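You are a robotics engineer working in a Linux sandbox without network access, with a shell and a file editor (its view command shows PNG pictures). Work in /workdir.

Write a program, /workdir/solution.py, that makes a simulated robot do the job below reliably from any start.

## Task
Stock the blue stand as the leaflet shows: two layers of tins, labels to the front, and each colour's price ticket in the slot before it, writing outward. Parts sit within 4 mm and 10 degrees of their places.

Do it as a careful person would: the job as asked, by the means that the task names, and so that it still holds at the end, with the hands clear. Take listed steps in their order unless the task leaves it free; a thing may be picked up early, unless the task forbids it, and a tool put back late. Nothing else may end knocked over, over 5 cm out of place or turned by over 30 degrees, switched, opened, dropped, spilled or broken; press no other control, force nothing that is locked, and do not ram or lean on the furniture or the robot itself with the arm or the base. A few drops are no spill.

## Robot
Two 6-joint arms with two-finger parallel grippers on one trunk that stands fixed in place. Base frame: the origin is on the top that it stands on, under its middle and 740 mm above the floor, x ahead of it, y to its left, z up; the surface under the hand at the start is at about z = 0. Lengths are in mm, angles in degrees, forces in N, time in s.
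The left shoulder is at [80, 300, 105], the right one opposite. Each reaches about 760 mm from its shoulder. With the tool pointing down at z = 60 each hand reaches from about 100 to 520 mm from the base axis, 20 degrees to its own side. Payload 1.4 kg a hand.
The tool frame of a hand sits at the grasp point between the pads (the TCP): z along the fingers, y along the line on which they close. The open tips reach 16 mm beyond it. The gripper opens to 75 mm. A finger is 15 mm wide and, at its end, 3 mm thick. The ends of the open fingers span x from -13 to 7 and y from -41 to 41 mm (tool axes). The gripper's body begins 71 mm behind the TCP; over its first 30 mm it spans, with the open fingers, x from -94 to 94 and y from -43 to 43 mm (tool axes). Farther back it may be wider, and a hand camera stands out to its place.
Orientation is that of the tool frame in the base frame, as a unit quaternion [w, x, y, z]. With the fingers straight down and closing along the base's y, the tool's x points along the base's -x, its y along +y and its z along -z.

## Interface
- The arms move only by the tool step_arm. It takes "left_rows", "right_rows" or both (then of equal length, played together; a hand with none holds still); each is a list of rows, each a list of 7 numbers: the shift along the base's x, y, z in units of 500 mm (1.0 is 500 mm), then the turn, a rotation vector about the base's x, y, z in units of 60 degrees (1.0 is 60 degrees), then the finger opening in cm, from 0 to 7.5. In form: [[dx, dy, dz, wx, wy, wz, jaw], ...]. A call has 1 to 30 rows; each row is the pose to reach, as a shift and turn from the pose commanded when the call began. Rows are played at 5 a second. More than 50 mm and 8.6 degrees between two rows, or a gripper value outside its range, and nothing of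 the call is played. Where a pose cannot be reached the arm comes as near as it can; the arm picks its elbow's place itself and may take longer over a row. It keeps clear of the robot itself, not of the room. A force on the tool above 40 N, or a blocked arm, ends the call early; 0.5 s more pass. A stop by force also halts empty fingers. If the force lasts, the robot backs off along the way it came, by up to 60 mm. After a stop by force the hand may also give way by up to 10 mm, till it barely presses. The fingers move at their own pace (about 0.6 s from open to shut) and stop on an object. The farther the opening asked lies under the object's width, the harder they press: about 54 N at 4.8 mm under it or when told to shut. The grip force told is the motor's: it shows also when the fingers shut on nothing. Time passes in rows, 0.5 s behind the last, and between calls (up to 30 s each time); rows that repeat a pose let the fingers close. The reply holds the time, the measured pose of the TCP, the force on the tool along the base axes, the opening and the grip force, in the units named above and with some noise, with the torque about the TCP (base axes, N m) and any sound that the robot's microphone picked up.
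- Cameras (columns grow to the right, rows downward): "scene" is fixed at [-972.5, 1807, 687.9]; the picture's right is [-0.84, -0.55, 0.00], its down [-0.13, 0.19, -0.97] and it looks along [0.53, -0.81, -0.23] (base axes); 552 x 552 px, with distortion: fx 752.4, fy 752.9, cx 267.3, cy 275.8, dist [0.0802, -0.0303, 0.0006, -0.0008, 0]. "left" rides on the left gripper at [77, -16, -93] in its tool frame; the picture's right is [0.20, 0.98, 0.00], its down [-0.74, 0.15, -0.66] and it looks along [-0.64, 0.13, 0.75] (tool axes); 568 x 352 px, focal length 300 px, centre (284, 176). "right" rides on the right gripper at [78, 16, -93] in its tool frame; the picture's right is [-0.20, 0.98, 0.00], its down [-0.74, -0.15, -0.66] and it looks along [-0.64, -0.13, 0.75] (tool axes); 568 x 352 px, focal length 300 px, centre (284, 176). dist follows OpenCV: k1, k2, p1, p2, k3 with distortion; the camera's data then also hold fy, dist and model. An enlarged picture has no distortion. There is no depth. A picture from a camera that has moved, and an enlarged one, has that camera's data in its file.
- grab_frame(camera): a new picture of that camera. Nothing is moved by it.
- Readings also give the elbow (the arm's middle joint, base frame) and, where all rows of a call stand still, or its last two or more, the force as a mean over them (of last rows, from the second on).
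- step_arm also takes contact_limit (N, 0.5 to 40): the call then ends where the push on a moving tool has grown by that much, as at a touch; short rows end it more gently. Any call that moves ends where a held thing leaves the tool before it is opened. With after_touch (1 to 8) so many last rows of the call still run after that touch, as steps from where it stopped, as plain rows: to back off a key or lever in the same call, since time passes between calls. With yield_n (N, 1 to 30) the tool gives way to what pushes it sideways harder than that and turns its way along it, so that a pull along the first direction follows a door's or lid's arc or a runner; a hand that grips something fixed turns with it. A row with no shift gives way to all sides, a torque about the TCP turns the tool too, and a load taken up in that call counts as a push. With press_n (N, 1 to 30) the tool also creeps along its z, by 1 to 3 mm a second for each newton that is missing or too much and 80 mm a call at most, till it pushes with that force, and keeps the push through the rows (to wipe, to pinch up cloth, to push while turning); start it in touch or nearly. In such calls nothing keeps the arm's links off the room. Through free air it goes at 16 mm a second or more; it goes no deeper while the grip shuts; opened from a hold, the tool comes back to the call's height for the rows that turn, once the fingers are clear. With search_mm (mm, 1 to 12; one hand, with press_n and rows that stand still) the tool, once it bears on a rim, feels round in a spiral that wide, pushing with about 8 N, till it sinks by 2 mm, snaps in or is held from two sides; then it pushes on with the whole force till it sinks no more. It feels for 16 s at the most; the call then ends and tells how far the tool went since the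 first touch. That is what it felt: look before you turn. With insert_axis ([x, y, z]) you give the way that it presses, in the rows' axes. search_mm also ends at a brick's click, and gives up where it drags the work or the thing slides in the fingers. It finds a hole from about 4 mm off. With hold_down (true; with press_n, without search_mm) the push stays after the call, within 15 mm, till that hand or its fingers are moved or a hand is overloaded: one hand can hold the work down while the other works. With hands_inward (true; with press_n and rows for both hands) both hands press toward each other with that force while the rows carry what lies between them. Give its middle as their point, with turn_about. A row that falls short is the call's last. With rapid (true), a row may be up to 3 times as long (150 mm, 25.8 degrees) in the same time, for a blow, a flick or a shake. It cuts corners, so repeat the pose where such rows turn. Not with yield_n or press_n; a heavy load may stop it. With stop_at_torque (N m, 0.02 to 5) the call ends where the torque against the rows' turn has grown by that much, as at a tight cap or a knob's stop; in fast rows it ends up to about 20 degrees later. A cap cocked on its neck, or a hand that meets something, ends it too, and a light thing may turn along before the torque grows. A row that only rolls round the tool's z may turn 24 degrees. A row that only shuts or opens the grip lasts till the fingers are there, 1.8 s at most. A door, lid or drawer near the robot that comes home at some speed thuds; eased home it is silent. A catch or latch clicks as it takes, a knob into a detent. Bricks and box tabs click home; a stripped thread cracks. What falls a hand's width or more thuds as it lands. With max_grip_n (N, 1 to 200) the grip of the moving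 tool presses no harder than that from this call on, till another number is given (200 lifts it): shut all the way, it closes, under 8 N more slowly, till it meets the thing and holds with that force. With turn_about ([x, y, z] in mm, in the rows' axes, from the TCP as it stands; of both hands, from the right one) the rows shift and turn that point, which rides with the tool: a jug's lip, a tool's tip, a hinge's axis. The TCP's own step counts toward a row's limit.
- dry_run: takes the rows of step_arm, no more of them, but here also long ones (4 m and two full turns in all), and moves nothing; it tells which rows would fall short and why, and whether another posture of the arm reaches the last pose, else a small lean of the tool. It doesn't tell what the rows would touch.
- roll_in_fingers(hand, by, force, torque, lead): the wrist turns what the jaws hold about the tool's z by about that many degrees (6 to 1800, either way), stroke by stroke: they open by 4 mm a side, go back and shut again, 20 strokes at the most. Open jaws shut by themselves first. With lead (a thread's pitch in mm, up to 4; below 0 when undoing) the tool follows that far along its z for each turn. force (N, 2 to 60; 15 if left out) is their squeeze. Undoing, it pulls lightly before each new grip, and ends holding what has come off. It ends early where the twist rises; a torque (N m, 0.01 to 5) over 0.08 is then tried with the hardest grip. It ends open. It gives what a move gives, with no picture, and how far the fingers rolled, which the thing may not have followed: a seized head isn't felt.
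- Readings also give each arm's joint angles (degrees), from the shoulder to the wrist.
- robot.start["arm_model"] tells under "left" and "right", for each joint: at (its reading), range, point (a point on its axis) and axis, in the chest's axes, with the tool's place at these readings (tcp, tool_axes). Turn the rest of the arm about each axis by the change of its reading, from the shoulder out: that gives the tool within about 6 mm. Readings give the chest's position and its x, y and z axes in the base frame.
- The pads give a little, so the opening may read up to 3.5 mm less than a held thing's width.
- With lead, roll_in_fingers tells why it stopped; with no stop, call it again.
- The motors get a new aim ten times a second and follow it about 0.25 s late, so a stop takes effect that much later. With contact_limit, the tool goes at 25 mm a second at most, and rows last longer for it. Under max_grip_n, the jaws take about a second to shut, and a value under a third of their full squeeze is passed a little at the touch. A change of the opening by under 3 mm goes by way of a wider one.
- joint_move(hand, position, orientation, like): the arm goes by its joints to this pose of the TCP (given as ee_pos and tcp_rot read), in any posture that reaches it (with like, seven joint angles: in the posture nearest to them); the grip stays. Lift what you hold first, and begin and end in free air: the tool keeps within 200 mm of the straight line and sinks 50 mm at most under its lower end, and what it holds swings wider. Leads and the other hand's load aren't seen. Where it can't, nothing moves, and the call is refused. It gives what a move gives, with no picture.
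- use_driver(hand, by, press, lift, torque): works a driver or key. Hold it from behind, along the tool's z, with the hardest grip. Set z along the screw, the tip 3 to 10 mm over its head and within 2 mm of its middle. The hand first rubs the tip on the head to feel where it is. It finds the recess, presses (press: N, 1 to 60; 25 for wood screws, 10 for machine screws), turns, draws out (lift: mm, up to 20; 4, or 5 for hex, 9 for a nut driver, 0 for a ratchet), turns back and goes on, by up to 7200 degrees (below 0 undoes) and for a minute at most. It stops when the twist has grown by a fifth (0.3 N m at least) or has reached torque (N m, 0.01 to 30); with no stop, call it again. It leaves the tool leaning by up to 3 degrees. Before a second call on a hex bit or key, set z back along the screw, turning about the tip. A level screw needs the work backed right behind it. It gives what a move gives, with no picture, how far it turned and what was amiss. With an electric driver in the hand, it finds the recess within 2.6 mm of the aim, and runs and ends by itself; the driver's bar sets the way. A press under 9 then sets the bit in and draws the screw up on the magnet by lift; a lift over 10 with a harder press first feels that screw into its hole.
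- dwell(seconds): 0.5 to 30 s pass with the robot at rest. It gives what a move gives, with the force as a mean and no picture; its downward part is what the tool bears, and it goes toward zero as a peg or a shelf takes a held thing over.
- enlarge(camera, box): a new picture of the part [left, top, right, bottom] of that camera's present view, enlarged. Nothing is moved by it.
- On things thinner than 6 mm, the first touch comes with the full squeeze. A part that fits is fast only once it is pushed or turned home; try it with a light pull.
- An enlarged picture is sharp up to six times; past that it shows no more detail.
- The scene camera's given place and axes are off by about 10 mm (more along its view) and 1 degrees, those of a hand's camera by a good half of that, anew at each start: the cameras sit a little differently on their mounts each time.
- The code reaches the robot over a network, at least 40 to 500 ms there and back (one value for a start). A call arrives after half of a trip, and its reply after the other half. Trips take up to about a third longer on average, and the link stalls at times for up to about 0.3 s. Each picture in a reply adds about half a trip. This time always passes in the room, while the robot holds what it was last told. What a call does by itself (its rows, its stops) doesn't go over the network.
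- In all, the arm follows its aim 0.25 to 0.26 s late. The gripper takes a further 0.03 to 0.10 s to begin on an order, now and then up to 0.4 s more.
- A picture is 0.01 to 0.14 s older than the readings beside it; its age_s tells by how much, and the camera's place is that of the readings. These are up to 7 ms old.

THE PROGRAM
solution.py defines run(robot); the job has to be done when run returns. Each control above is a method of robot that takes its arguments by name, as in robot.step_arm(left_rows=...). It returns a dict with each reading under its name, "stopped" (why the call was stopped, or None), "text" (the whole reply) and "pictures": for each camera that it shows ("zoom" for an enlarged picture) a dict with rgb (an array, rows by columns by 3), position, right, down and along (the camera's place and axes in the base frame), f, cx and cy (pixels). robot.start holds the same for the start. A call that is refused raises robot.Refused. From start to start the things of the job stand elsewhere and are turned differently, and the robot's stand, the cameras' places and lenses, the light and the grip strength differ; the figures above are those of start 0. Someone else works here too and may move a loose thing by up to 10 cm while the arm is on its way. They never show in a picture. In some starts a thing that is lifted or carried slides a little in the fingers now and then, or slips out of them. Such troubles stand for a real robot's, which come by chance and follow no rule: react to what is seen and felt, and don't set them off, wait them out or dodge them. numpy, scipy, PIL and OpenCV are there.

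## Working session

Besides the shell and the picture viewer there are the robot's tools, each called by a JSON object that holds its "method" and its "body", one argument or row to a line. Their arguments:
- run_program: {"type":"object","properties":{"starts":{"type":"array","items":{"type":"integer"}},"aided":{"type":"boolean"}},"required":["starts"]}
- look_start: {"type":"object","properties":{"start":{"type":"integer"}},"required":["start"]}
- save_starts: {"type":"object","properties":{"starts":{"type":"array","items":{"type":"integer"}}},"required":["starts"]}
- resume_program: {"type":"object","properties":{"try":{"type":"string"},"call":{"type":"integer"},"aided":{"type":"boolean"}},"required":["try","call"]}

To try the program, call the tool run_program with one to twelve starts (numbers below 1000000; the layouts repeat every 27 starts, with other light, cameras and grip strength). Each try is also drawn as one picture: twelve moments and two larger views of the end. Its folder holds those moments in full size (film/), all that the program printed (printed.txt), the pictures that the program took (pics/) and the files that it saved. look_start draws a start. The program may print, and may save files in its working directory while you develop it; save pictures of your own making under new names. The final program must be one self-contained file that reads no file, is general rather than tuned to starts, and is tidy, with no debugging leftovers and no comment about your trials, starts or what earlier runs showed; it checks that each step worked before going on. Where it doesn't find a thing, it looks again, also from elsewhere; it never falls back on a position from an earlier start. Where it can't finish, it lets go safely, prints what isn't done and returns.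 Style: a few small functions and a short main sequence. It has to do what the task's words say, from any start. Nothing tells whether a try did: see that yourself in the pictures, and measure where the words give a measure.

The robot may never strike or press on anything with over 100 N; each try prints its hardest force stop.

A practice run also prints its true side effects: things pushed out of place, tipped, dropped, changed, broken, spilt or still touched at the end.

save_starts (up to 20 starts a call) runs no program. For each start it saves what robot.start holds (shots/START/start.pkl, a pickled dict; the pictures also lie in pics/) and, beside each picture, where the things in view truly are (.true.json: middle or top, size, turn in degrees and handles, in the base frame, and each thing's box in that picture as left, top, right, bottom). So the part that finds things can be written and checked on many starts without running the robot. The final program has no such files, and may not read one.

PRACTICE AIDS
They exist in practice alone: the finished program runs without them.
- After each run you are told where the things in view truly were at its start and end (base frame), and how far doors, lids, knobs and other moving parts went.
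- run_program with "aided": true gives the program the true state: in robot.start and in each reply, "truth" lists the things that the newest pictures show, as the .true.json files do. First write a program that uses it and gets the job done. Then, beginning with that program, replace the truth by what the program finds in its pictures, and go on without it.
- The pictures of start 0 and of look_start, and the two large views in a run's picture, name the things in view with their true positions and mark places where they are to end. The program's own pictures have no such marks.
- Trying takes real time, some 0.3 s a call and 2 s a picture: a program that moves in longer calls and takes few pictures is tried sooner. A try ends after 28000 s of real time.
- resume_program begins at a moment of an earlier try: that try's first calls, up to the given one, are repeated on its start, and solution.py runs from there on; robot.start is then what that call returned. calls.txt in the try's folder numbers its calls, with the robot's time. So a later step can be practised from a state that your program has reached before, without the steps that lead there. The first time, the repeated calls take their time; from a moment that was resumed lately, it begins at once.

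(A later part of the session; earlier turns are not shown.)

{"method": "run_program", "body": {
  "starts": [298,300,302,305,307,309,310,312,314,316,318,321]
}}

```text
start 298: the program ran to its end; ended at 1358 s after 611 calls; force stops 0; side effects: none; picture: runs/025_start298/film.png
truly, at the start (base frame, mm): sardine tin middle [259.0, -427.0, 48.0], turned -123.0 degrees; sardine tin middle [246.0, 419.0, 48.0], turned -67.0 degrees; sardine tin middle [410.0, -506.0, 48.0], turned -110.0 degrees; sardine tin middle [389.0, 333.0, 48.0], turned -31.0 degrees; price ticket middle [154.0, -149.0, 29.0], turned -96.0 degrees; chili sardine tin middle [333.0, -383.0, 48.0], turned -111.0 degrees; chili sardine tin middle [257.0, -344.0, 48.0], turned -116.0 degrees; chili sardine tin middle [335.0, -466.0, 48.0], turned -19.0 degrees; chili sardine tin middle [241.0, 254.0, 48.0], turned -45.0 degrees; price ticket middle [176.0, 50.0, 29.0], turned -96.0 degrees; corned beef tin middle [390.0, 249.0, 48.0], turned -150.0 degrees; corned beef tin middle [261.0, -509.0, 48.0], turned -108.0 degrees; corned beef tin middle [315.0, 293.0, 48.0], turned -99.0 degrees; corned beef tin middle [395.0, 415.0, 48.0], turned -86.0 degrees; price ticket middle [143.0, -248.0, 29.0], turned -96.0 degrees; meat loaf tin middle [405.0, -338.0, 48.0], turned -55.0 degrees
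truly, at the end (base frame, mm): sardine tin middle [310.0, 145.0, 62.0], turned -89.0 degrees; sardine tin middle [308.0, 90.0, 62.0], turned -88.0 degrees; sardine tin middle [309.0, 89.0, 149.0], turned -90.0 degrees; sardine tin middle [310.0, 145.0, 149.0], turned -91.0 degrees; price ticket middle [237.0, 116.0, 31.0], turned -90.0 degrees; chili sardine tin middle [309.0, -21.0, 62.0], turned -89.0 degrees; chili sardine tin middle [311.0, -22.0, 149.0], turned -90.0 degrees; chili sardine tin middle [311.0, 34.0, 62.0], turned -90.0 degrees; chili sardine tin middle [310.0, 33.0, 149.0], turned -90.0 degrees; price ticket middle [237.0, 5.0, 31.0], turned -90.0 degrees; corned beef tin middle [310.0, -133.0, 149.0], turned -90.0 degrees; corned beef tin middle [310.0, -79.0, 149.0], turned -90.0 degrees; corned beef tin middle [310.0, -78.0, 62.0], turned -89.0 degrees; corned beef tin middle [311.0, -133.0, 62.0], turned -90.0 degrees; price ticket middle [237.0, -106.0, 31.0], turned -90.0 degrees; meat loaf tin middle [310.0, -189.0, 149.0], turned -90.0 degrees

start 300: the program ran to its end; ended at 1549 s after 688 calls; force stops 0; side effects: none; picture: runs/025_start300/film.png
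truly, at the start (base frame, mm): sardine tin middle [226.0, -320.0, 48.0], turned -125.0 degrees; sardine tin middle [265.0, 495.0, 48.0], turned -62.0 degrees; sardine tin middle [374.0, -404.0, 48.0], turned -112.0 degrees; sardine tin middle [416.0, 423.0, 48.0], turned -25.0 degrees; price ticket middle [131.0, -1.0, 29.0], turned -107.0 degrees; chili sardine tin middle [302.0, -278.0, 48.0], turned -113.0 degrees; chili sardine tin middle [228.0, -237.0, 48.0], turned -118.0 degrees; chili sardine tin middle [301.0, -362.0, 48.0], turned -21.0 degrees; chili sardine tin middle [276.0, 330.0, 48.0], turned -39.0 degrees; price ticket middle [190.0, 190.0, 29.0], turned -107.0 degrees; corned beef tin middle [424.0, 340.0, 48.0], turned -145.0 degrees; corned beef tin middle [226.0, -402.0, 48.0], turned -111.0 degrees; corned beef tin middle [345.0, 376.0, 48.0], turned -94.0 degrees; corned beef tin middle [413.0, 505.0, 48.0], turned -80.0 degrees; price ticket middle [102.0, -96.0, 29.0], turned -107.0 degrees; meat loaf tin middle [376.0, -236.0, 48.0], turned -57.0 degrees
truly, at the end (base frame, mm): sardine tin middle [311.0, 189.0, 62.0], turned -89.0 degrees; sardine tin middle [311.0, 189.0, 149.0], turned -90.0 degrees; sardine tin middle [309.0, 244.0, 62.0], turned -90.0 degrees; sardine tin middle [310.0, 244.0, 149.0], turned -90.0 degrees; price ticket middle [237.0, 217.0, 31.0], turned -90.0 degrees; chili sardine tin middle [309.0, 79.0, 62.0], turned -90.0 degrees; chili sardine tin middle [310.0, 133.0, 149.0], turned -90.0 degrees; chili sardine tin middle [311.0, 133.0, 62.0], turned -90.0 degrees; chili sardine tin middle [310.0, 78.0, 149.0], turned -89.0 degrees; price ticket middle [237.0, 106.0, 31.0], turned -90.0 degrees; corned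 beef tin middle [309.0, -32.0, 149.0], turned -90.0 degrees; corned beef tin middle [311.0, 23.0, 149.0], turned -90.0 degrees; corned beef tin middle [310.0, 22.0, 62.0], turned -90.0 degrees; corned beef tin middle [309.0, -34.0, 62.0], turned -89.0 degrees; price ticket middle [237.0, -5.0, 31.0], turned -90.0 degrees; meat loaf tin middle [310.0, -144.0, 149.0], turned -90.0 degrees
take: it slipped out of the fingers

start 302: the program ran to its end; ended at 1393 s after 592 calls; force stops 0; side effects: none; picture: runs/025_start302/film.png
truly, at the start (base frame, mm): sardine tin middle [234.0, -322.0, 48.0], turned -122.0 degrees; sardine tin middle [251.0, 495.0, 48.0], turned -68.0 degrees; sardine tin middle [386.0, -399.0, 48.0], turned -109.0 degrees; sardine tin middle [394.0, 409.0, 48.0], turned -31.0 degrees; price ticket middle [124.0, -8.0, 29.0], turned -107.0 degrees; chili sardine tin middle [308.0, -277.0, 48.0], turned -110.0 degrees; chili sardine tin middle [232.0, -239.0, 48.0], turned -115.0 degrees; chili sardine tin middle [311.0, -360.0, 48.0], turned -18.0 degrees; chili sardine tin middle [245.0, 330.0, 48.0], turned -45.0 degrees; price ticket middle [181.0, 183.0, 29.0], turned -107.0 degrees; corned beef tin middle [394.0, 325.0, 48.0], turned -151.0 degrees; corned beef tin middle [238.0, -404.0, 48.0], turned -108.0 degrees; corned beef tin middle [319.0, 369.0, 48.0], turned -99.0 degrees; corned beef tin middle [399.0, 491.0, 48.0], turned -86.0 degrees; price ticket middle [95.0, -103.0, 29.0], turned -107.0 degrees; meat loaf tin middle [379.0, -231.0, 48.0], turned -54.0 degrees
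truly, at the end (base frame, mm): sardine tin middle [311.0, 188.0, 62.0], turned -90.0 degrees; sardine tin middle [311.0, 246.0, 149.0], turned -90.0 degrees; sardine tin middle [310.0, 244.0, 62.0], turned -90.0 degrees; sardine tin middle [310.0, 189.0, 149.0], turned -89.0 degrees; chili sardine tin middle [308.0, 79.0, 62.0], turned -89.0 degrees; chili sardine tin middle [310.0, 77.0, 149.0], turned -89.0 degrees; chili sardine tin middle [309.0, 134.0, 62.0], turned -90.0 degrees; chili sardine tin middle [310.0, 134.0, 149.0], turned -89.0 degrees; price ticket middle [237.0, 106.0, 31.0], turned -90.0 degrees; corned beef tin middle [310.0, 22.0, 62.0], turned -90.0 degrees; corned beef tin middle [309.0, -34.0, 62.0], turned -90.0 degrees; price ticket middle [236.0, -5.0, 31.0], turned -90.0 degrees; meat loaf tin middle [310.0, -145.0, 149.0], turned -90.0 degrees; meat loaf tin middle [310.0, -144.0, 62.0], turned -90.0 degrees; meat loaf tin middle [310.0, -89.0, 62.0], turned -90.0 degrees; meat loaf tin middle [311.0, -89.0, 149.0], turned -90.0 degrees

start 305: the program ran to its end; ended at 1529 s after 791 calls; force stops 0; side effects: none; picture: runs/025_start305/film.png
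truly, at the start (base frame, mm): sardine tin middle [215.0, -528.0, 48.0], turned -124.0 degrees; sardine tin middle [294.0, 316.0, 48.0], turned -64.0 degrees; sardine tin middle [365.0, -610.0, 48.0], turned -111.0 degrees; sardine tin middle [442.0, 238.0, 48.0], turned -28.0 degrees; price ticket middle [188.0, -100.0, 29.0], turned -96.0 degrees; chili sardine tin middle [216.0, -445.0, 48.0], turned -117.0 degrees; chili sardine tin middle [291.0, -569.0, 48.0], turned -20.0 degrees; chili sardine tin middle [299.0, 150.0, 48.0], turned -41.0 degrees; price ticket middle [209.0, 98.0, 29.0], turned -96.0 degrees; corned beef tin middle [448.0, 154.0, 48.0], turned -147.0 degrees; corned beef tin middle [216.0, -610.0, 48.0], turned -110.0 degrees; corned beef tin middle [370.0, 194.0, 48.0], turned -96.0 degrees; corned beef tin middle [443.0, 320.0, 48.0], turned -82.0 degrees; price ticket middle [177.0, -199.0, 29.0], turned -96.0 degrees; meat loaf tin middle [363.0, -442.0, 48.0], turned -56.0 degrees; meat loaf tin middle [370.0, 277.0, 48.0], turned -103.0 degrees
truly, at the end (base frame, mm): sardine tin middle [312.0, 43.0, 62.0], turned -91.0 degrees; sardine tin middle [309.0, 43.0, 149.0], turned -91.0 degrees; sardine tin middle [310.0, -11.0, 149.0], turned -91.0 degrees; sardine tin middle [309.0, -11.0, 62.0], turned -89.0 degrees; price ticket middle [237.0, 16.0, 31.0], turned -90.0 degrees; chili sardine tin middle [309.0, -67.0, 62.0], turned -89.0 degrees; chili sardine tin middle [310.0, -122.0, 149.0], turned -90.0 degrees; chili sardine tin middle [309.0, -123.0, 62.0], turned -89.0 degrees; chili sardine tin middle [309.0, -67.0, 149.0], turned -90.0 degrees; price ticket middle [236.0, -95.0, 31.0], turned -90.0 degrees; corned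 beef tin middle [311.0, -177.0, 149.0], turned -90.0 degrees; corned beef tin middle [309.0, -178.0, 62.0], turned -89.0 degrees; corned beef tin middle [311.0, -233.0, 149.0], turned -90.0 degrees; corned beef tin middle [309.0, -233.0, 62.0], turned -90.0 degrees; price ticket middle [238.0, -204.0, 31.0], turned -90.0 degrees; meat loaf tin middle [310.0, -346.0, 149.0], turned -90.0 degrees

start 307: the program ran to its end; ended at 2113 s after 886 calls; force stops 0; side effects: none; picture: runs/025_start307/film.png
truly, at the start (base frame, mm): sardine tin middle [180.0, -411.0, 48.0], turned -129.0 degrees; sardine tin middle [232.0, 397.0, 48.0], turned -64.0 degrees; sardine tin middle [322.0, -506.0, 48.0], turned -116.0 degrees; sardine tin middle [380.0, 320.0, 48.0], turned -27.0 degrees; price ticket middle [155.0, -112.0, 29.0], turned -94.0 degrees; chili sardine tin middle [259.0, -375.0, 48.0], turned -117.0 degrees; chili sardine tin middle [188.0, -329.0, 48.0], turned -122.0 degrees; chili sardine tin middle [252.0, -458.0, 48.0], turned -25.0 degrees; chili sardine tin middle [237.0, 232.0, 48.0], turned -41.0 degrees; price ticket middle [170.0, 86.0, 29.0], turned -94.0 degrees; corned beef tin middle [386.0, 236.0, 48.0], turned -147.0 degrees; corned beef tin middle [174.0, -493.0, 48.0], turned -115.0 degrees; corned beef tin middle [308.0, 275.0, 48.0], turned -96.0 degrees; corned beef tin middle [381.0, 402.0, 48.0], turned -82.0 degrees; price ticket middle [147.0, -211.0, 29.0], turned -94.0 degrees; meat loaf tin middle [335.0, -338.0, 48.0], turned -61.0 degrees
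truly, at the end (base frame, mm): sardine tin middle [312.0, 144.0, 62.0], turned -90.0 degrees; sardine tin middle [308.0, 146.0, 149.0], turned -90.0 degrees; sardine tin middle [310.0, 90.0, 62.0], turned -89.0 degrees; sardine tin middle [310.0, 91.0, 149.0], turned -89.0 degrees; price ticket middle [155.0, -112.0, 29.0], turned -94.0 degrees; chili sardine tin middle [310.0, -21.0, 62.0], turned -90.0 degrees; chili sardine tin middle [310.0, -23.0, 149.0], turned -90.0 degrees; chili sardine tin middle [310.0, 33.0, 62.0], turned -90.0 degrees; chili sardine tin middle [327.0, 40.0, 148.0], turned -77.0 degrees; price ticket middle [170.0, 86.0, 29.0], turned -94.0 degrees; corned beef tin middle [312.0, -78.0, 149.0], turned -89.0 degrees; corned beef tin middle [310.0, -77.0, 62.0], turned -90.0 degrees; corned beef tin middle [312.0, -133.0, 149.0], turned -90.0 degrees; corned beef tin middle [310.0, -132.0, 62.0], turned -90.0 degrees; price ticket middle [147.0, -211.0, 29.0], turned -94.0 degrees; meat loaf tin middle [310.0, -188.0, 62.0], turned -90.0 degrees
take: it slipped out of the fingers
stopped: the red tin at y 83, z 149 cannot be placed
not done: red tin at y 83, z 149
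not done: green ticket at y 166, z 30
not done: red ticket at y 55, z 30
not done: yellow ticket at y -55, z 30
not done: orange ticket at y -166, z 30

start 309: the program ran to its end; ended at 1217 s after 633 calls; force stops 0; side effects: none; picture: runs/025_start309/film.png
truly, at the start (base frame, mm): sardine tin middle [219.0, -517.0, 48.0], turned -123.0 degrees; sardine tin middle [188.0, 309.0, 48.0], turned -67.0 degrees; sardine tin middle [370.0, -595.0, 48.0], turned -110.0 degrees; sardine tin middle [333.0, 225.0, 48.0], turned -30.0 degrees; price ticket middle [176.0, -218.0, 29.0], turned -93.0 degrees; chili sardine tin middle [218.0, -433.0, 48.0], turned -116.0 degrees; chili sardine tin middle [296.0, -556.0, 48.0], turned -19.0 degrees; chili sardine tin middle [186.0, 144.0, 48.0], turned -44.0 degrees; price ticket middle [185.0, -19.0, 29.0], turned -93.0 degrees; corned beef tin middle [334.0, 141.0, 48.0], turned -150.0 degrees; corned beef tin middle [222.0, -598.0, 48.0], turned -109.0 degrees; corned beef tin middle [259.0, 184.0, 48.0], turned -98.0 degrees; corned beef tin middle [337.0, 307.0, 48.0], turned -85.0 degrees; price ticket middle [172.0, -318.0, 29.0], turned -93.0 degrees; meat loaf tin middle [366.0, -427.0, 48.0], turned -55.0 degrees; meat loaf tin middle [262.0, 267.0, 48.0], turned -106.0 degrees
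truly, at the end (base frame, mm): sardine tin middle [310.0, 45.0, 62.0], turned -90.0 degrees; sardine tin middle [310.0, -11.0, 149.0], turned -90.0 degrees; sardine tin middle [310.0, -11.0, 62.0], turned -89.0 degrees; sardine tin middle [311.0, 46.0, 149.0], turned -91.0 degrees; price ticket middle [237.0, 18.0, 31.0], turned -90.0 degrees; chili sardine tin middle [310.0, -67.0, 62.0], turned -90.0 degrees; chili sardine tin middle [311.0, -124.0, 149.0], turned -90.0 degrees; chili sardine tin middle [309.0, -121.0, 62.0], turned -90.0 degrees; chili sardine tin middle [310.0, -68.0, 149.0], turned -90.0 degrees; price ticket middle [236.0, -94.0, 31.0], turned -90.0 degrees; corned beef tin middle [309.0, -177.0, 149.0], turned -90.0 degrees; corned beef tin middle [309.0, -176.0, 62.0], turned -90.0 degrees; corned beef tin middle [310.0, -234.0, 149.0], turned -90.0 degrees; corned beef tin middle [309.0, -233.0, 62.0], turned -90.0 degrees; price ticket middle [237.0, -206.0, 31.0], turned -90.0 degrees; meat loaf tin middle [310.0, -289.0, 149.0], turned -89.0 degrees

start 310: the program ran to its end; ended at 1287 s after 617 calls; force stops 0; side effects: none; picture: runs/025_start310/film.png
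truly, at the start (base frame, mm): sardine tin middle [220.0, -474.0, 48.0], turned -120.0 degrees; sardine tin middle [240.0, 350.0, 48.0], turned -69.0 degrees; sardine tin middle [375.0, -543.0, 48.0], turned -106.0 degrees; sardine tin middle [381.0, 260.0, 48.0], turned -33.0 degrees; price ticket middle [157.0, -123.0, 29.0], turned -87.0 degrees; chili sardine tin middle [292.0, -425.0, 48.0], turned -108.0 degrees; chili sardine tin middle [214.0, -391.0, 48.0], turned -112.0 degrees; chili sardine tin middle [298.0, -508.0, 48.0], turned -16.0 degrees; chili sardine tin middle [231.0, 185.0, 48.0], turned -47.0 degrees; price ticket middle [147.0, 76.0, 29.0], turned -87.0 degrees; corned beef tin middle [379.0, 176.0, 48.0], turned -152.0 degrees; corned beef tin middle [227.0, -555.0, 48.0], turned -105.0 degrees; corned beef tin middle [305.0, 222.0, 48.0], turned -101.0 degrees; corned beef tin middle [389.0, 341.0, 48.0], turned -87.0 degrees; price ticket middle [162.0, -223.0, 29.0], turned -87.0 degrees; meat loaf tin middle [361.0, -376.0, 48.0], turned -52.0 degrees
truly, at the end (base frame, mm): sardine tin middle [310.0, 93.0, 62.0], turned -91.0 degrees; sardine tin middle [311.0, 39.0, 149.0], turned -90.0 degrees; sardine tin middle [311.0, 38.0, 62.0], turned -89.0 degrees; sardine tin middle [309.0, 94.0, 149.0], turned -90.0 degrees; price ticket middle [236.0, 67.0, 31.0], turned -90.0 degrees; chili sardine tin middle [309.0, -16.0, 62.0], turned -89.0 degrees; chili sardine tin middle [310.0, -72.0, 149.0], turned -90.0 degrees; chili sardine tin middle [309.0, -71.0, 62.0], turned -90.0 degrees; chili sardine tin middle [311.0, -16.0, 149.0], turned -90.0 degrees; price ticket middle [237.0, -45.0, 31.0], turned -90.0 degrees; corned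 beef tin middle [310.0, -183.0, 149.0], turned -90.0 degrees; corned beef tin middle [309.0, -128.0, 149.0], turned -89.0 degrees; corned beef tin middle [312.0, -128.0, 62.0], turned -89.0 degrees; corned beef tin middle [310.0, -183.0, 62.0], turned -90.0 degrees; price ticket middle [237.0, -155.0, 31.0], turned -90.0 degrees; meat loaf tin middle [310.0, -238.0, 149.0], turned -90.0 degrees

start 312: the program ran to its end; ended at 1212 s after 615 calls; force stops 0; side effects: none; picture: runs/025_start312/film.png
truly, at the start (base frame, mm): sardine tin middle [202.0, -522.0, 48.0], turned -121.0 degrees; sardine tin middle [207.0, 315.0, 48.0], turned -65.0 degrees; sardine tin middle [356.0, -594.0, 48.0], turned -107.0 degrees; sardine tin middle [353.0, 234.0, 48.0], turned -29.0 degrees; price ticket middle [174.0, -172.0, 29.0], turned -93.0 degrees; chili sardine tin middle [275.0, -474.0, 48.0], turned -109.0 degrees; chili sardine tin middle [198.0, -439.0, 48.0], turned -113.0 degrees; chili sardine tin middle [280.0, -558.0, 48.0], turned -17.0 degrees; chili sardine tin middle [207.0, 150.0, 48.0], turned -43.0 degrees; corned beef tin middle [356.0, 150.0, 48.0], turned -148.0 degrees; corned beef tin middle [208.0, -603.0, 48.0], turned -106.0 degrees; corned beef tin middle [279.0, 191.0, 48.0], turned -97.0 degrees; corned beef tin middle [355.0, 316.0, 48.0], turned -84.0 degrees; price ticket middle [169.0, -271.0, 29.0], turned -93.0 degrees; meat loaf tin middle [345.0, -427.0, 48.0], turned -53.0 degrees; meat loaf tin middle [281.0, 275.0, 48.0], turned -104.0 degrees
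truly, at the end (base frame, mm): sardine tin middle [309.0, 44.0, 62.0], turned -90.0 degrees; sardine tin middle [310.0, -10.0, 149.0], turned -90.0 degrees; sardine tin middle [309.0, -11.0, 62.0], turned -89.0 degrees; sardine tin middle [310.0, 45.0, 149.0], turned -90.0 degrees; price ticket middle [236.0, 18.0, 31.0], turned -90.0 degrees; chili sardine tin middle [311.0, -68.0, 62.0], turned -91.0 degrees; chili sardine tin middle [310.0, -122.0, 149.0], turned -91.0 degrees; chili sardine tin middle [309.0, -123.0, 62.0], turned -90.0 degrees; chili sardine tin middle [310.0, -68.0, 149.0], turned -90.0 degrees; price ticket middle [237.0, -94.0, 31.0], turned -90.0 degrees; corned beef tin middle [309.0, -233.0, 149.0], turned -90.0 degrees; corned beef tin middle [309.0, -178.0, 149.0], turned -90.0 degrees; corned beef tin middle [310.0, -178.0, 62.0], turned -90.0 degrees; corned beef tin middle [309.0, -232.0, 62.0], turned -90.0 degrees; price ticket middle [237.0, -206.0, 31.0], turned -90.0 degrees; meat loaf tin middle [310.0, -290.0, 149.0], turned -89.0 degrees

start 314: the program ran to its end; ended at 1216 s after 565 calls; force stops 0; side effects: none; picture: runs/025_start314/film.png
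truly, at the start (base frame, mm): sardine tin middle [190.0, -419.0, 48.0], turned -126.0 degrees; sardine tin middle [232.0, 407.0, 48.0], turned -65.0 degrees; sardine tin middle [338.0, -504.0, 48.0], turned -112.0 degrees; sardine tin middle [378.0, 327.0, 48.0], turned -29.0 degrees; price ticket middle [173.0, -103.0, 29.0], turned -80.0 degrees; chili sardine tin middle [266.0, -378.0, 48.0], turned -113.0 degrees; chili sardine tin middle [192.0, -336.0, 48.0], turned -118.0 degrees; chili sardine tin middle [264.0, -461.0, 48.0], turned -21.0 degrees; chili sardine tin middle [233.0, 242.0, 48.0], turned -43.0 degrees; price ticket middle [140.0, 93.0, 29.0], turned -80.0 degrees; corned beef tin middle [381.0, 243.0, 48.0], turned -148.0 degrees; corned beef tin middle [305.0, 284.0, 48.0], turned -97.0 degrees; corned beef tin middle [380.0, 409.0, 48.0], turned -83.0 degrees; price ticket middle [190.0, -202.0, 29.0], turned -80.0 degrees; meat loaf tin middle [340.0, -336.0, 48.0], turned -57.0 degrees; meat loaf tin middle [306.0, 367.0, 48.0], turned -104.0 degrees
truly, at the end (base frame, mm): sardine tin middle [309.0, 144.0, 62.0], turned -90.0 degrees; sardine tin middle [311.0, 89.0, 149.0], turned -90.0 degrees; sardine tin middle [309.0, 88.0, 62.0], turned -89.0 degrees; sardine tin middle [310.0, 144.0, 149.0], turned -90.0 degrees; price ticket middle [237.0, 116.0, 31.0], turned -90.0 degrees; chili sardine tin middle [309.0, -22.0, 62.0], turned -89.0 degrees; chili sardine tin middle [310.0, -22.0, 149.0], turned -91.0 degrees; chili sardine tin middle [309.0, 34.0, 62.0], turned -89.0 degrees; chili sardine tin middle [310.0, 33.0, 149.0], turned -89.0 degrees; price ticket middle [236.0, 5.0, 31.0], turned -90.0 degrees; corned beef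 tin middle [310.0, -134.0, 149.0], turned -90.0 degrees; corned beef tin middle [310.0, -79.0, 149.0], turned -90.0 degrees; corned beef tin middle [310.0, -78.0, 62.0], turned -89.0 degrees; corned beef tin middle [310.0, -132.0, 62.0], turned -90.0 degrees; price ticket middle [237.0, -107.0, 31.0], turned -90.0 degrees; meat loaf tin middle [311.0, -246.0, 149.0], turned -90.0 degrees

start 316: the program ran to its end; ended at 1409 s after 635 calls; force stops 0; side effects: none; picture: runs/025_start316/film.png
truly, at the start (base frame, mm): sardine tin middle [218.0, 411.0, 48.0], turned -63.0 degrees; sardine tin middle [326.0, -503.0, 48.0], turned -111.0 degrees; sardine tin middle [367.0, 335.0, 48.0], turned -27.0 degrees; price ticket middle [148.0, -104.0, 29.0], turned -87.0 degrees; chili sardine tin middle [251.0, -378.0, 48.0], turned -112.0 degrees; chili sardine tin middle [176.0, -338.0, 48.0], turned -117.0 degrees; chili sardine tin middle [251.0, -462.0, 48.0], turned -20.0 degrees; chili sardine tin middle [225.0, 246.0, 48.0], turned -41.0 degrees; price ticket middle [137.0, 94.0, 29.0], turned -87.0 degrees; corned beef tin middle [373.0, 252.0, 48.0], turned -146.0 degrees; corned beef tin middle [295.0, 290.0, 48.0], turned -95.0 degrees; corned beef tin middle [367.0, 417.0, 48.0], turned -82.0 degrees; price ticket middle [153.0, -204.0, 29.0], turned -87.0 degrees; meat loaf tin middle [324.0, -335.0, 48.0], turned -56.0 degrees; meat loaf tin middle [294.0, 373.0, 48.0], turned -102.0 degrees; meat loaf tin middle [221.0, 330.0, 48.0], turned -72.0 degrees
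truly, at the end (base frame, mm): sardine tin middle [309.0, 142.0, 62.0], turned -91.0 degrees; sardine tin middle [310.0, 89.0, 149.0], turned -90.0 degrees; sardine tin middle [309.0, 89.0, 62.0], turned -89.0 degrees; sardine tin middle [309.0, 145.0, 149.0], turned -90.0 degrees; price ticket middle [237.0, 117.0, 31.0], turned -90.0 degrees; chili sardine tin middle [308.0, -21.0, 62.0], turned -89.0 degrees; chili sardine tin middle [310.0, -23.0, 149.0], turned -91.0 degrees; chili sardine tin middle [310.0, 32.0, 62.0], turned -90.0 degrees; chili sardine tin middle [309.0, 34.0, 149.0], turned -89.0 degrees; price ticket middle [236.0, 6.0, 31.0], turned -90.0 degrees; corned beef tin middle [310.0, -134.0, 149.0], turned -90.0 degrees; corned beef tin middle [310.0, -79.0, 149.0], turned -89.0 degrees; corned beef tin middle [310.0, -78.0, 62.0], turned -89.0 degrees; corned beef tin middle [310.0, -133.0, 62.0], turned -90.0 degrees; meat loaf tin middle [310.0, -245.0, 149.0], turned -90.0 degrees

start 318: the program ran to its end; ended at 1709 s after 758 calls; force stops 0; side effects: none; picture: runs/025_start318/film.png
truly, at the start (base frame, mm): sardine tin middle [195.0, 388.0, 48.0], turned -58.0 degrees; sardine tin middle [356.0, -504.0, 48.0], turned -110.0 degrees; sardine tin middle [350.0, 327.0, 48.0], turned -21.0 degrees; price ticket middle [161.0, -81.0, 29.0], turned -93.0 degrees; chili sardine tin middle [282.0, -379.0, 48.0], turned -112.0 degrees; chili sardine tin middle [206.0, -340.0, 48.0], turned -116.0 degrees; chili sardine tin middle [282.0, -463.0, 48.0], turned -20.0 degrees; chili sardine tin middle [218.0, 224.0, 48.0], turned -35.0 degrees; price ticket middle [171.0, 118.0, 29.0], turned -93.0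 degrees; corned beef tin middle [365.0, 245.0, 48.0], turned -141.0 degrees; corned beef tin middle [208.0, -505.0, 48.0], turned -109.0 degrees; corned beef tin middle [284.0, 275.0, 48.0], turned -89.0 degrees; corned beef tin middle [342.0, 409.0, 48.0], turned -76.0 degrees; price ticket middle [157.0, -180.0, 29.0], turned -93.0 degrees; meat loaf tin middle [354.0, -336.0, 48.0], turned -56.0 degrees; meat loaf tin middle [274.0, 358.0, 48.0], turned -97.0 degrees
truly, at the end (base frame, mm): sardine tin middle [309.0, 143.0, 62.0], turned -90.0 degrees; sardine tin middle [311.0, 145.0, 149.0], turned -90.0 degrees; sardine tin middle [310.0, 90.0, 62.0], turned -89.0 degrees; sardine tin middle [310.0, 89.0, 149.0], turned -89.0 degrees; price ticket middle [237.0, 116.0, 31.0], turned -90.0 degrees; chili sardine tin middle [309.0, 33.0, 62.0], turned -90.0 degrees; price ticket middle [236.0, 6.0, 31.0], turned -90.0 degrees; corned beef tin middle [310.0, -78.0, 149.0], turned -89.0 degrees; corned beef tin middle [310.0, -134.0, 149.0], turned -90.0 degrees; corned beef tin middle [310.0, -132.0, 62.0], turned -90.0 degrees; price ticket middle [237.0, -106.0, 31.0], turned -90.0 degrees; meat loaf tin middle [311.0, -245.0, 149.0], turned -90.0 degrees; meat loaf tin middle [310.0, -244.0, 62.0], turned -90.0 degrees; meat loaf tin middle [309.0, -189.0, 62.0], turned -90.0 degrees; meat loaf tin middle [310.0, -189.0, 149.0], turned -90.0 degrees; price ticket middle [237.0, -218.0, 31.0], turned -90.0 degrees
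leave: it slipped out of the fingers
take: it slipped out of the fingers
leave: the tin does not get down

start 321: the program ran to its end; ended at 1308 s after 621 calls; force stops 0; side effects: none; picture: runs/025_start321/film.png
truly, at the start (base frame, mm): sardine tin middle [148.0, -507.0, 48.0], turned -126.0 degrees; sardine tin middle [211.0, 316.0, 48.0], turned -66.0 degrees; sardine tin middle [294.0, -594.0, 48.0], turned -113.0 degrees; sardine tin middle [356.0, 233.0, 48.0], turned -30.0 degrees; price ticket middle [194.0, -165.0, 29.0], turned -89.0 degrees; chili sardine tin middle [225.0, -467.0, 48.0], turned -114.0 degrees; chili sardine tin middle [151.0, -424.0, 48.0], turned -119.0 degrees; chili sardine tin middle [222.0, -550.0, 48.0], turned -22.0 degrees; chili sardine tin middle [210.0, 151.0, 48.0], turned -44.0 degrees; price ticket middle [190.0, 34.0, 29.0], turned -89.0 degrees; corned beef tin middle [359.0, 149.0, 48.0], turned -149.0 degrees; corned beef tin middle [146.0, -589.0, 48.0], turned -112.0 degrees; corned beef tin middle [283.0, 191.0, 48.0], turned -98.0 degrees; corned beef tin middle [360.0, 315.0, 48.0], turned -84.0 degrees; price ticket middle [196.0, -264.0, 29.0], turned -89.0 degrees; meat loaf tin middle [299.0, -426.0, 48.0], turned -58.0 degrees
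truly, at the end (base frame, mm): sardine tin middle [310.0, 45.0, 62.0], turned -89.0 degrees; sardine tin middle [312.0, -12.0, 149.0], turned -90.0 degrees; sardine tin middle [309.0, -12.0, 62.0], turned -89.0 degrees; sardine tin middle [310.0, 44.0, 149.0], turned -91.0 degrees; price ticket middle [237.0, 16.0, 31.0], turned -90.0 degrees; chili sardine tin middle [309.0, -67.0, 62.0], turned -89.0 degrees; chili sardine tin middle [310.0, -123.0, 149.0], turned -90.0 degrees; chili sardine tin middle [311.0, -122.0, 62.0], turned -90.0 degrees; chili sardine tin middle [311.0, -66.0, 149.0], turned -90.0 degrees; price ticket middle [236.0, -95.0, 31.0], turned -90.0 degrees; corned beef tin middle [309.0, -177.0, 149.0], turned -92.0 degrees; corned beef tin middle [310.0, -178.0, 62.0], turned -90.0 degrees; corned beef tin middle [310.0, -234.0, 149.0], turned -90.0 degrees; corned beef tin middle [309.0, -233.0, 62.0], turned -89.0 degrees; price ticket middle [237.0, -205.0, 31.0], turned -90.0 degrees; meat loaf tin middle [310.0, -289.0, 149.0], turned -90.0 degrees
```

View /workdir/runs/025_start307/film.png

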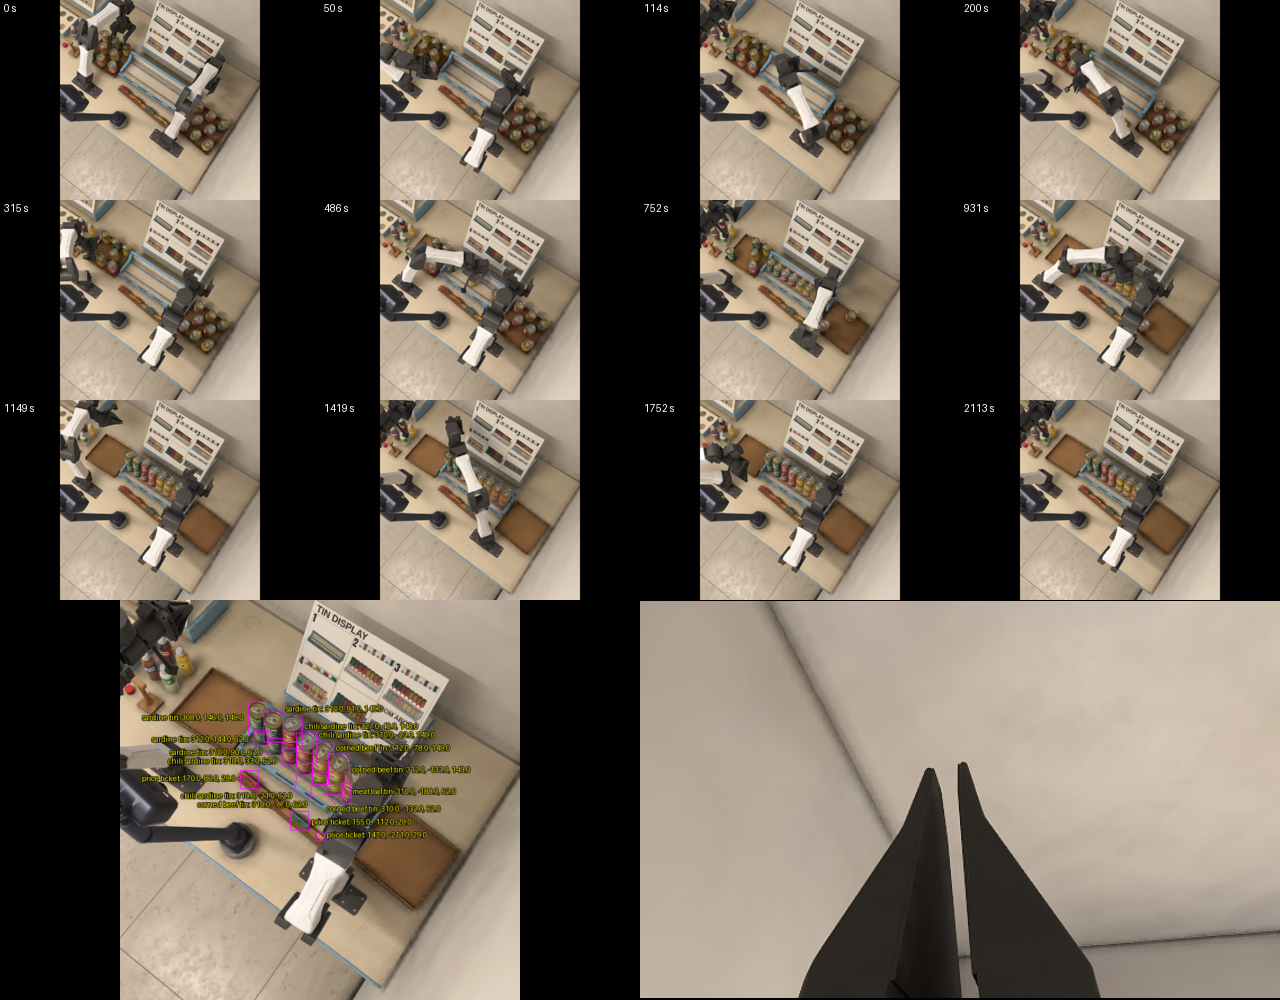

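```bash
cd /workdir; ls runs/025_start307 runs/025_start307/pics | head -20; ls runs/025_start307/pics | wc -l; grep -n -i "left the tool\|stop" runs/025_start307/calls.txt | head; sed -n 1,5p runs/025_start307/calls.txt | cut -c1-300; cat dev/state.py; cat dev/show.py
```

```text
runs/025_start307:
calls.txt
film
film.png
pics
printed.txt
solution.py

runs/025_start307/pics:
000_left.json
000_left.png
000_right.json
000_right.png
000_scene.json
000_scene.png
012_left.json
012_left.png
017_left.json
017_left.png
019_left.json
576
1 2.8 s step_arm
2 5.8 s step_arm
3 8.6 s step_arm
4 11.5 s step_arm
5 12.7 s step_arm
# the state of a logged run at a call, for the planner
from fake import *
def restore(d,n):
    s=int(d.rstrip('/').split('start')[-1]);job,st,sy=make(s%27);L=pickle.load(open(d+'/log.pkl','rb'));S=[e for e in L if e['e']=='snap']
    e=[e for e in S if e['n']>n][0];job.things=[(FallenTin if c=='Tin' and T[2,2]<.99 else globals()[c])(k,T) for c,k,T in e['things']]
    for arm in job.arms: arm.params=[e for e in S if e['arm']==arm.name and e['n']<=n][-1]['params']
    G=goals();job.stages=[farthest_first(G[0],job.arms)]+[farthest_first(G[1],job.arms)]*any(t.pose[2,3]>140 for t in job.things)
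    first=[e for e in S if len([1 for c,k,T in e['things'] if c=='Tin'])==16][0]
    job.vacated=[T for c,k,T in first['things'] if c=='Tin' and not any(t.near(T,20) for t in job.things)]
    return job
if __name__=='__main__':
    job=restore(sys.argv[1],int(sys.argv[2]));tk=job.take;t0=time.time()
    def take(arm,thing,hold): print(arm.name,thing,thing.fallen,(thing.pose@hold)[:3,:3].T[1:].round(2).tolist(),'%ds'%(time.time()-t0),end=' -> ');tk(arm,thing,hold);job.last=thing
    job.take=take
    for _ in range(12):
        if not any(t.fallen for t in job.things): break
        job.advance(next(filter(None,map(job.missing,job.stages)),[])*(len(sys.argv)<4));print(job.last.pose[:3,3].round(),job.last.pose[:3,2].round(1))
# python3 dev/show.py rundir out.png cols scale n n n ...   (n = call numbers of snaps); overlays the fits
from lib import *
def opened(d):
    L=pickle.load(open(d+'/log.pkl','rb'));S=[e for e in L if e['e']=='snap']
    fs=sorted([f for f in glob.glob(d+'/pics/*.png') if not os.path.basename(f).startswith('000') and 'scene' not in f and 'zoom' not in f],key=lambda f:int(os.path.basename(f).split('_')[0]))
    for e,f in zip(S,fs): e['file']=f;assert e['arm'] in f
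    return L,{e['n']:e for e in S}
def hand(e):
    a=Arm.__new__(Arm);a.gap=e['gap'];return placed(inv(e['mount']),a.hand_solids())
def pic(e): return Picture(load(e['file']),e['camera'],hand(e))
def shown(L,e,k=2,fits=True):
    p=pic(e);im=cv2.resize(p.rgb.clip(0,255).astype(np.uint8),None,fx=k,fy=k,interpolation=cv2.INTER_CUBIC);M=inv(p.camera)
    if fits:
        if e['sight'] is not None: draw(p,M,stand_edges(p,M,p.hand),None,k,im)
        for f in L:
            if f['e']=='fit' and f['n']==e['n']:
                t=globals()[f['shape']](f['kind'],f['pose']);M=inv(p.camera)@t.pose;E=t.edges(p,M);draw(p,M,E,np.full(len(E),f['ok']),k,im)
    cv2.putText(im,'%d %s'%(e['n'],e['arm']),(5,25),0,.8,(255,255,0),2);return im
if __name__=='__main__':
    L,S=opened(sys.argv[1]);c=int(sys.argv[3]);k=float(sys.argv[4]);ims=[]
    for n in sys.argv[5:]:
        e=S[min(S,key=lambda m:abs(m-abs(int(n))))];ims.append(cv2.resize(shown(L,e,2,int(n)>0),None,fx=k/2,fy=k/2,interpolation=cv2.INTER_AREA))
    ims+=[0*ims[0]]*(-len(ims)%c);save(np.vstack([np.hstack(ims[i:i+c]) for i in range(0,len(ims),c)]),sys.argv[2])
```

```bash
cd /workdir; cat runs/025_start307/printed.txt; awk '$2>1050 && $2<1500' runs/025_start307/calls.txt | awk '{printf "%s:%d%s ", $1,$2,substr($4,1,1)}'; echo; ls runs/025_start307/pics | grep png | awk -F_ '$1>520' | tr '\n' ' '; cat runs/025_start307/pics/600_*.json 2>/dev/null | head -c 600
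```

```text
take: it slipped out of the fingers
stopped: the red tin at y 83, z 149 cannot be placed
not done: red tin at y 83, z 149
not done: green ticket at y 166, z 30
not done: red ticket at y 55, z 30
not done: yellow ticket at y -55, z 30
not done: orange ticket at y -166, z 30
535:1050s 536:1054s 537:1061s 538:1061g 539:1066s 540:1071s 541:1071g 542:1075s 543:1075g 544:1079s 545:1084s 546:1084g 547:1089s 548:1094s 549:1094g 550:1095s 551:1101s 552:1107s 553:1108g 554:1113s 555:1117s 556:1117g 557:1122s 558:1122g 559:1127s 560:1132s 561:1132g 562:1135s 563:1135g 564:1142s 565:1148s 566:1148g 567:1152s 568:1152g 569:1158s 570:1163s 571:1163g 572:1170s 573:1176s 574:1176g 575:1182s 576:1188s 577:1188g 578:1192s 579:1196s 580:1196g 581:1199s 582:1199g 583:1203s 584:1203g 585:1205s 586:1211s 587:1217s 588:1217g 589:1223s 590:1223g 591:1228s 592:1228g 593:1233s 594:1233g 595:1238s 596:1242s 597:1242g 598:1248s 599:1253s 600:1253g 601:1258s 602:1262s 603:1262g 604:1268s 605:1272s 606:1277s 607:1277g 608:1282s 609:1286s 610:1286g 611:1291s 612:1295s 613:1295g 614:1300s 615:1305s 616:1305g 617:1309s 618:1309g 619:1313s 620:1313g 621:1317s 622:1321s 623:1321g 624:1328s 625:1328g 626:1332s 627:1336s 628:1336g 629:1341s 630:1346s 631:1346g 632:1349s 633:1349g 634:1355s 635:1359s 636:1359g 637:1364s 638:1364g 639:1369s 640:1374s 641:1374g 642:1380s 643:1381g 644:1387s 645:1393s 646:1393g 647:1397s 648:1397g 649:1402s 650:1402g 651:1408s 652:1413s 653:1413g 654:1418s 655:1423s 656:1423g 657:1430s 658:1434s 659:1438s 660:1438g 661:1442s 662:1442g 663:1448s 664:1452s 665:1452g 666:1459s 667:1459g 668:1465s 669:1465g 670:1470s 671:1470g 672:1476s 673:1482s 674:1482g 675:1487s 676:1487g 677:1494s 678:1494g 679:1499s 
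521_left.png 523_left.png 527_left.png 529_left.png 531_left.png 542_left.png 544_left.png 548_left.png 550_left.png 552_left.png 564_left.png 567_right.png 571_right.png 573_right.png 577_right.png 582_right.png 585_right.png 588_right.png 592_left.png 595_left.png 597_left.png 600_left.png 604_left.png 608_left.png 611_left.png 613_left.png 616_left.png 618_left.png 622_left.png 624_left.png 627_left.png 630_left.png 633_left.png 636_left.png 638_left.png 640_left.png 645_right.png 647_right.png 649_right.png 651_right.png 654_right.png 657_right.png 660_right.png 665_right.png 668_right.png 671_right.png 674_right.png 676_right.png 678_right.png 681_right.png 683_right.png 686_right.png 690_right.png 692_right.png 695_right.png 697_right.png 700_right.png 702_right.png 705_right.png 707_right.png 709_right.png 712_right.png 716_right.png 720_left.png 722_left.png 725_left.png 727_left.png 729_left.png 731_left.png 734_left.png 736_left.png 739_left.png 742_left.png 744_left.png 746_left.png 748_left.png 752_right.png 754_right.png 757_right.png 759_right.png 762_right.png 764_right.png 766_right.png 769_right.png 771_right.png 773_right.png 775_right.png 778_right.png 782_left.png 785_left.png 788_left.png 790_left.png 793_left.png 795_left.png 797_left.png 800_left.png 802_left.png 804_left.png 806_left.png 809_left.png 812_left.png 814_left.png 816_left.png 818_left.png 820_left.png 823_left.png 826_left.png 830_left.png 832_left.png 837_right.png 840_right.png 843_right.png 845_right.png 848_right.png 852_right.png 854_right.png 856_right.png 859_right.png 861_right.png 864_right.png 867_right.png 869_right.png 871_right.png 874_right.png 877_right.png 880_left.png 883_left.png 885_left.png 887_left.png 889_left.png 892_left.png 896_left.png 898_left.png 900_left.png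 903_left.png 908_right.png 910_right.png 912_right.png 914_right.png 916_right.png 919_right.png 922_right.png 925_right.png 927_right.png 929_right.png 932_right.png 934_right.png 937_right.png 939_right.png 941_right.png 944_right.png 947_right.png 949_right.png 952_right.png {"position": [333.4, 214.5, 331.4], "right": [0.8451, 0.1165, 0.5218], "down": [-0.3911, -0.531, 0.7518], "along": [0.3646, -0.8393, -0.4031], "f": 300.4, "cx": 284.0, "cy": 176.0, "age_s": 0.016}
```

```bash
cd /workdir; cat > dev/sheet.py <<'E'
# python3 dev/sheet.py rundir out cols scale first last [step]   raw pictures by their file numbers
import sys,glob,os,cv2,numpy as np
d,out,c,k,a,b=sys.argv[1],sys.argv[2],int(sys.argv[3]),float(sys.argv[4]),int(sys.argv[5]),int(sys.argv[6])
fs=[f for f in sorted(glob.glob(d+'/pics/*.png'),key=lambda f:int(os.path.basename(f).split('_')[0])) if a<=int(os.path.basename(f).split('_')[0])<=b and 'scene' not in f][::int(sys.argv[7]) if len(sys.argv)>7 else 1]
ims=[]
for f in fs:
    im=cv2.resize(cv2.imread(f),None,fx=k,fy=k,interpolation=cv2.INTER_AREA if k<1 else cv2.INTER_CUBIC);cv2.putText(im,os.path.basename(f)[:-4],(5,18),0,.55,(0,255,255),2);ims.append(im)
ims+=[0*ims[0]]*(-len(ims)%c);cv2.imwrite(out,np.vstack([np.hstack(ims[i:i+c]) for i in range(0,len(ims),c)]))
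E
python3 dev/sheet.py runs/025_start307 dev/a.png 4 .7 520 640
```

```text
(no output)
```

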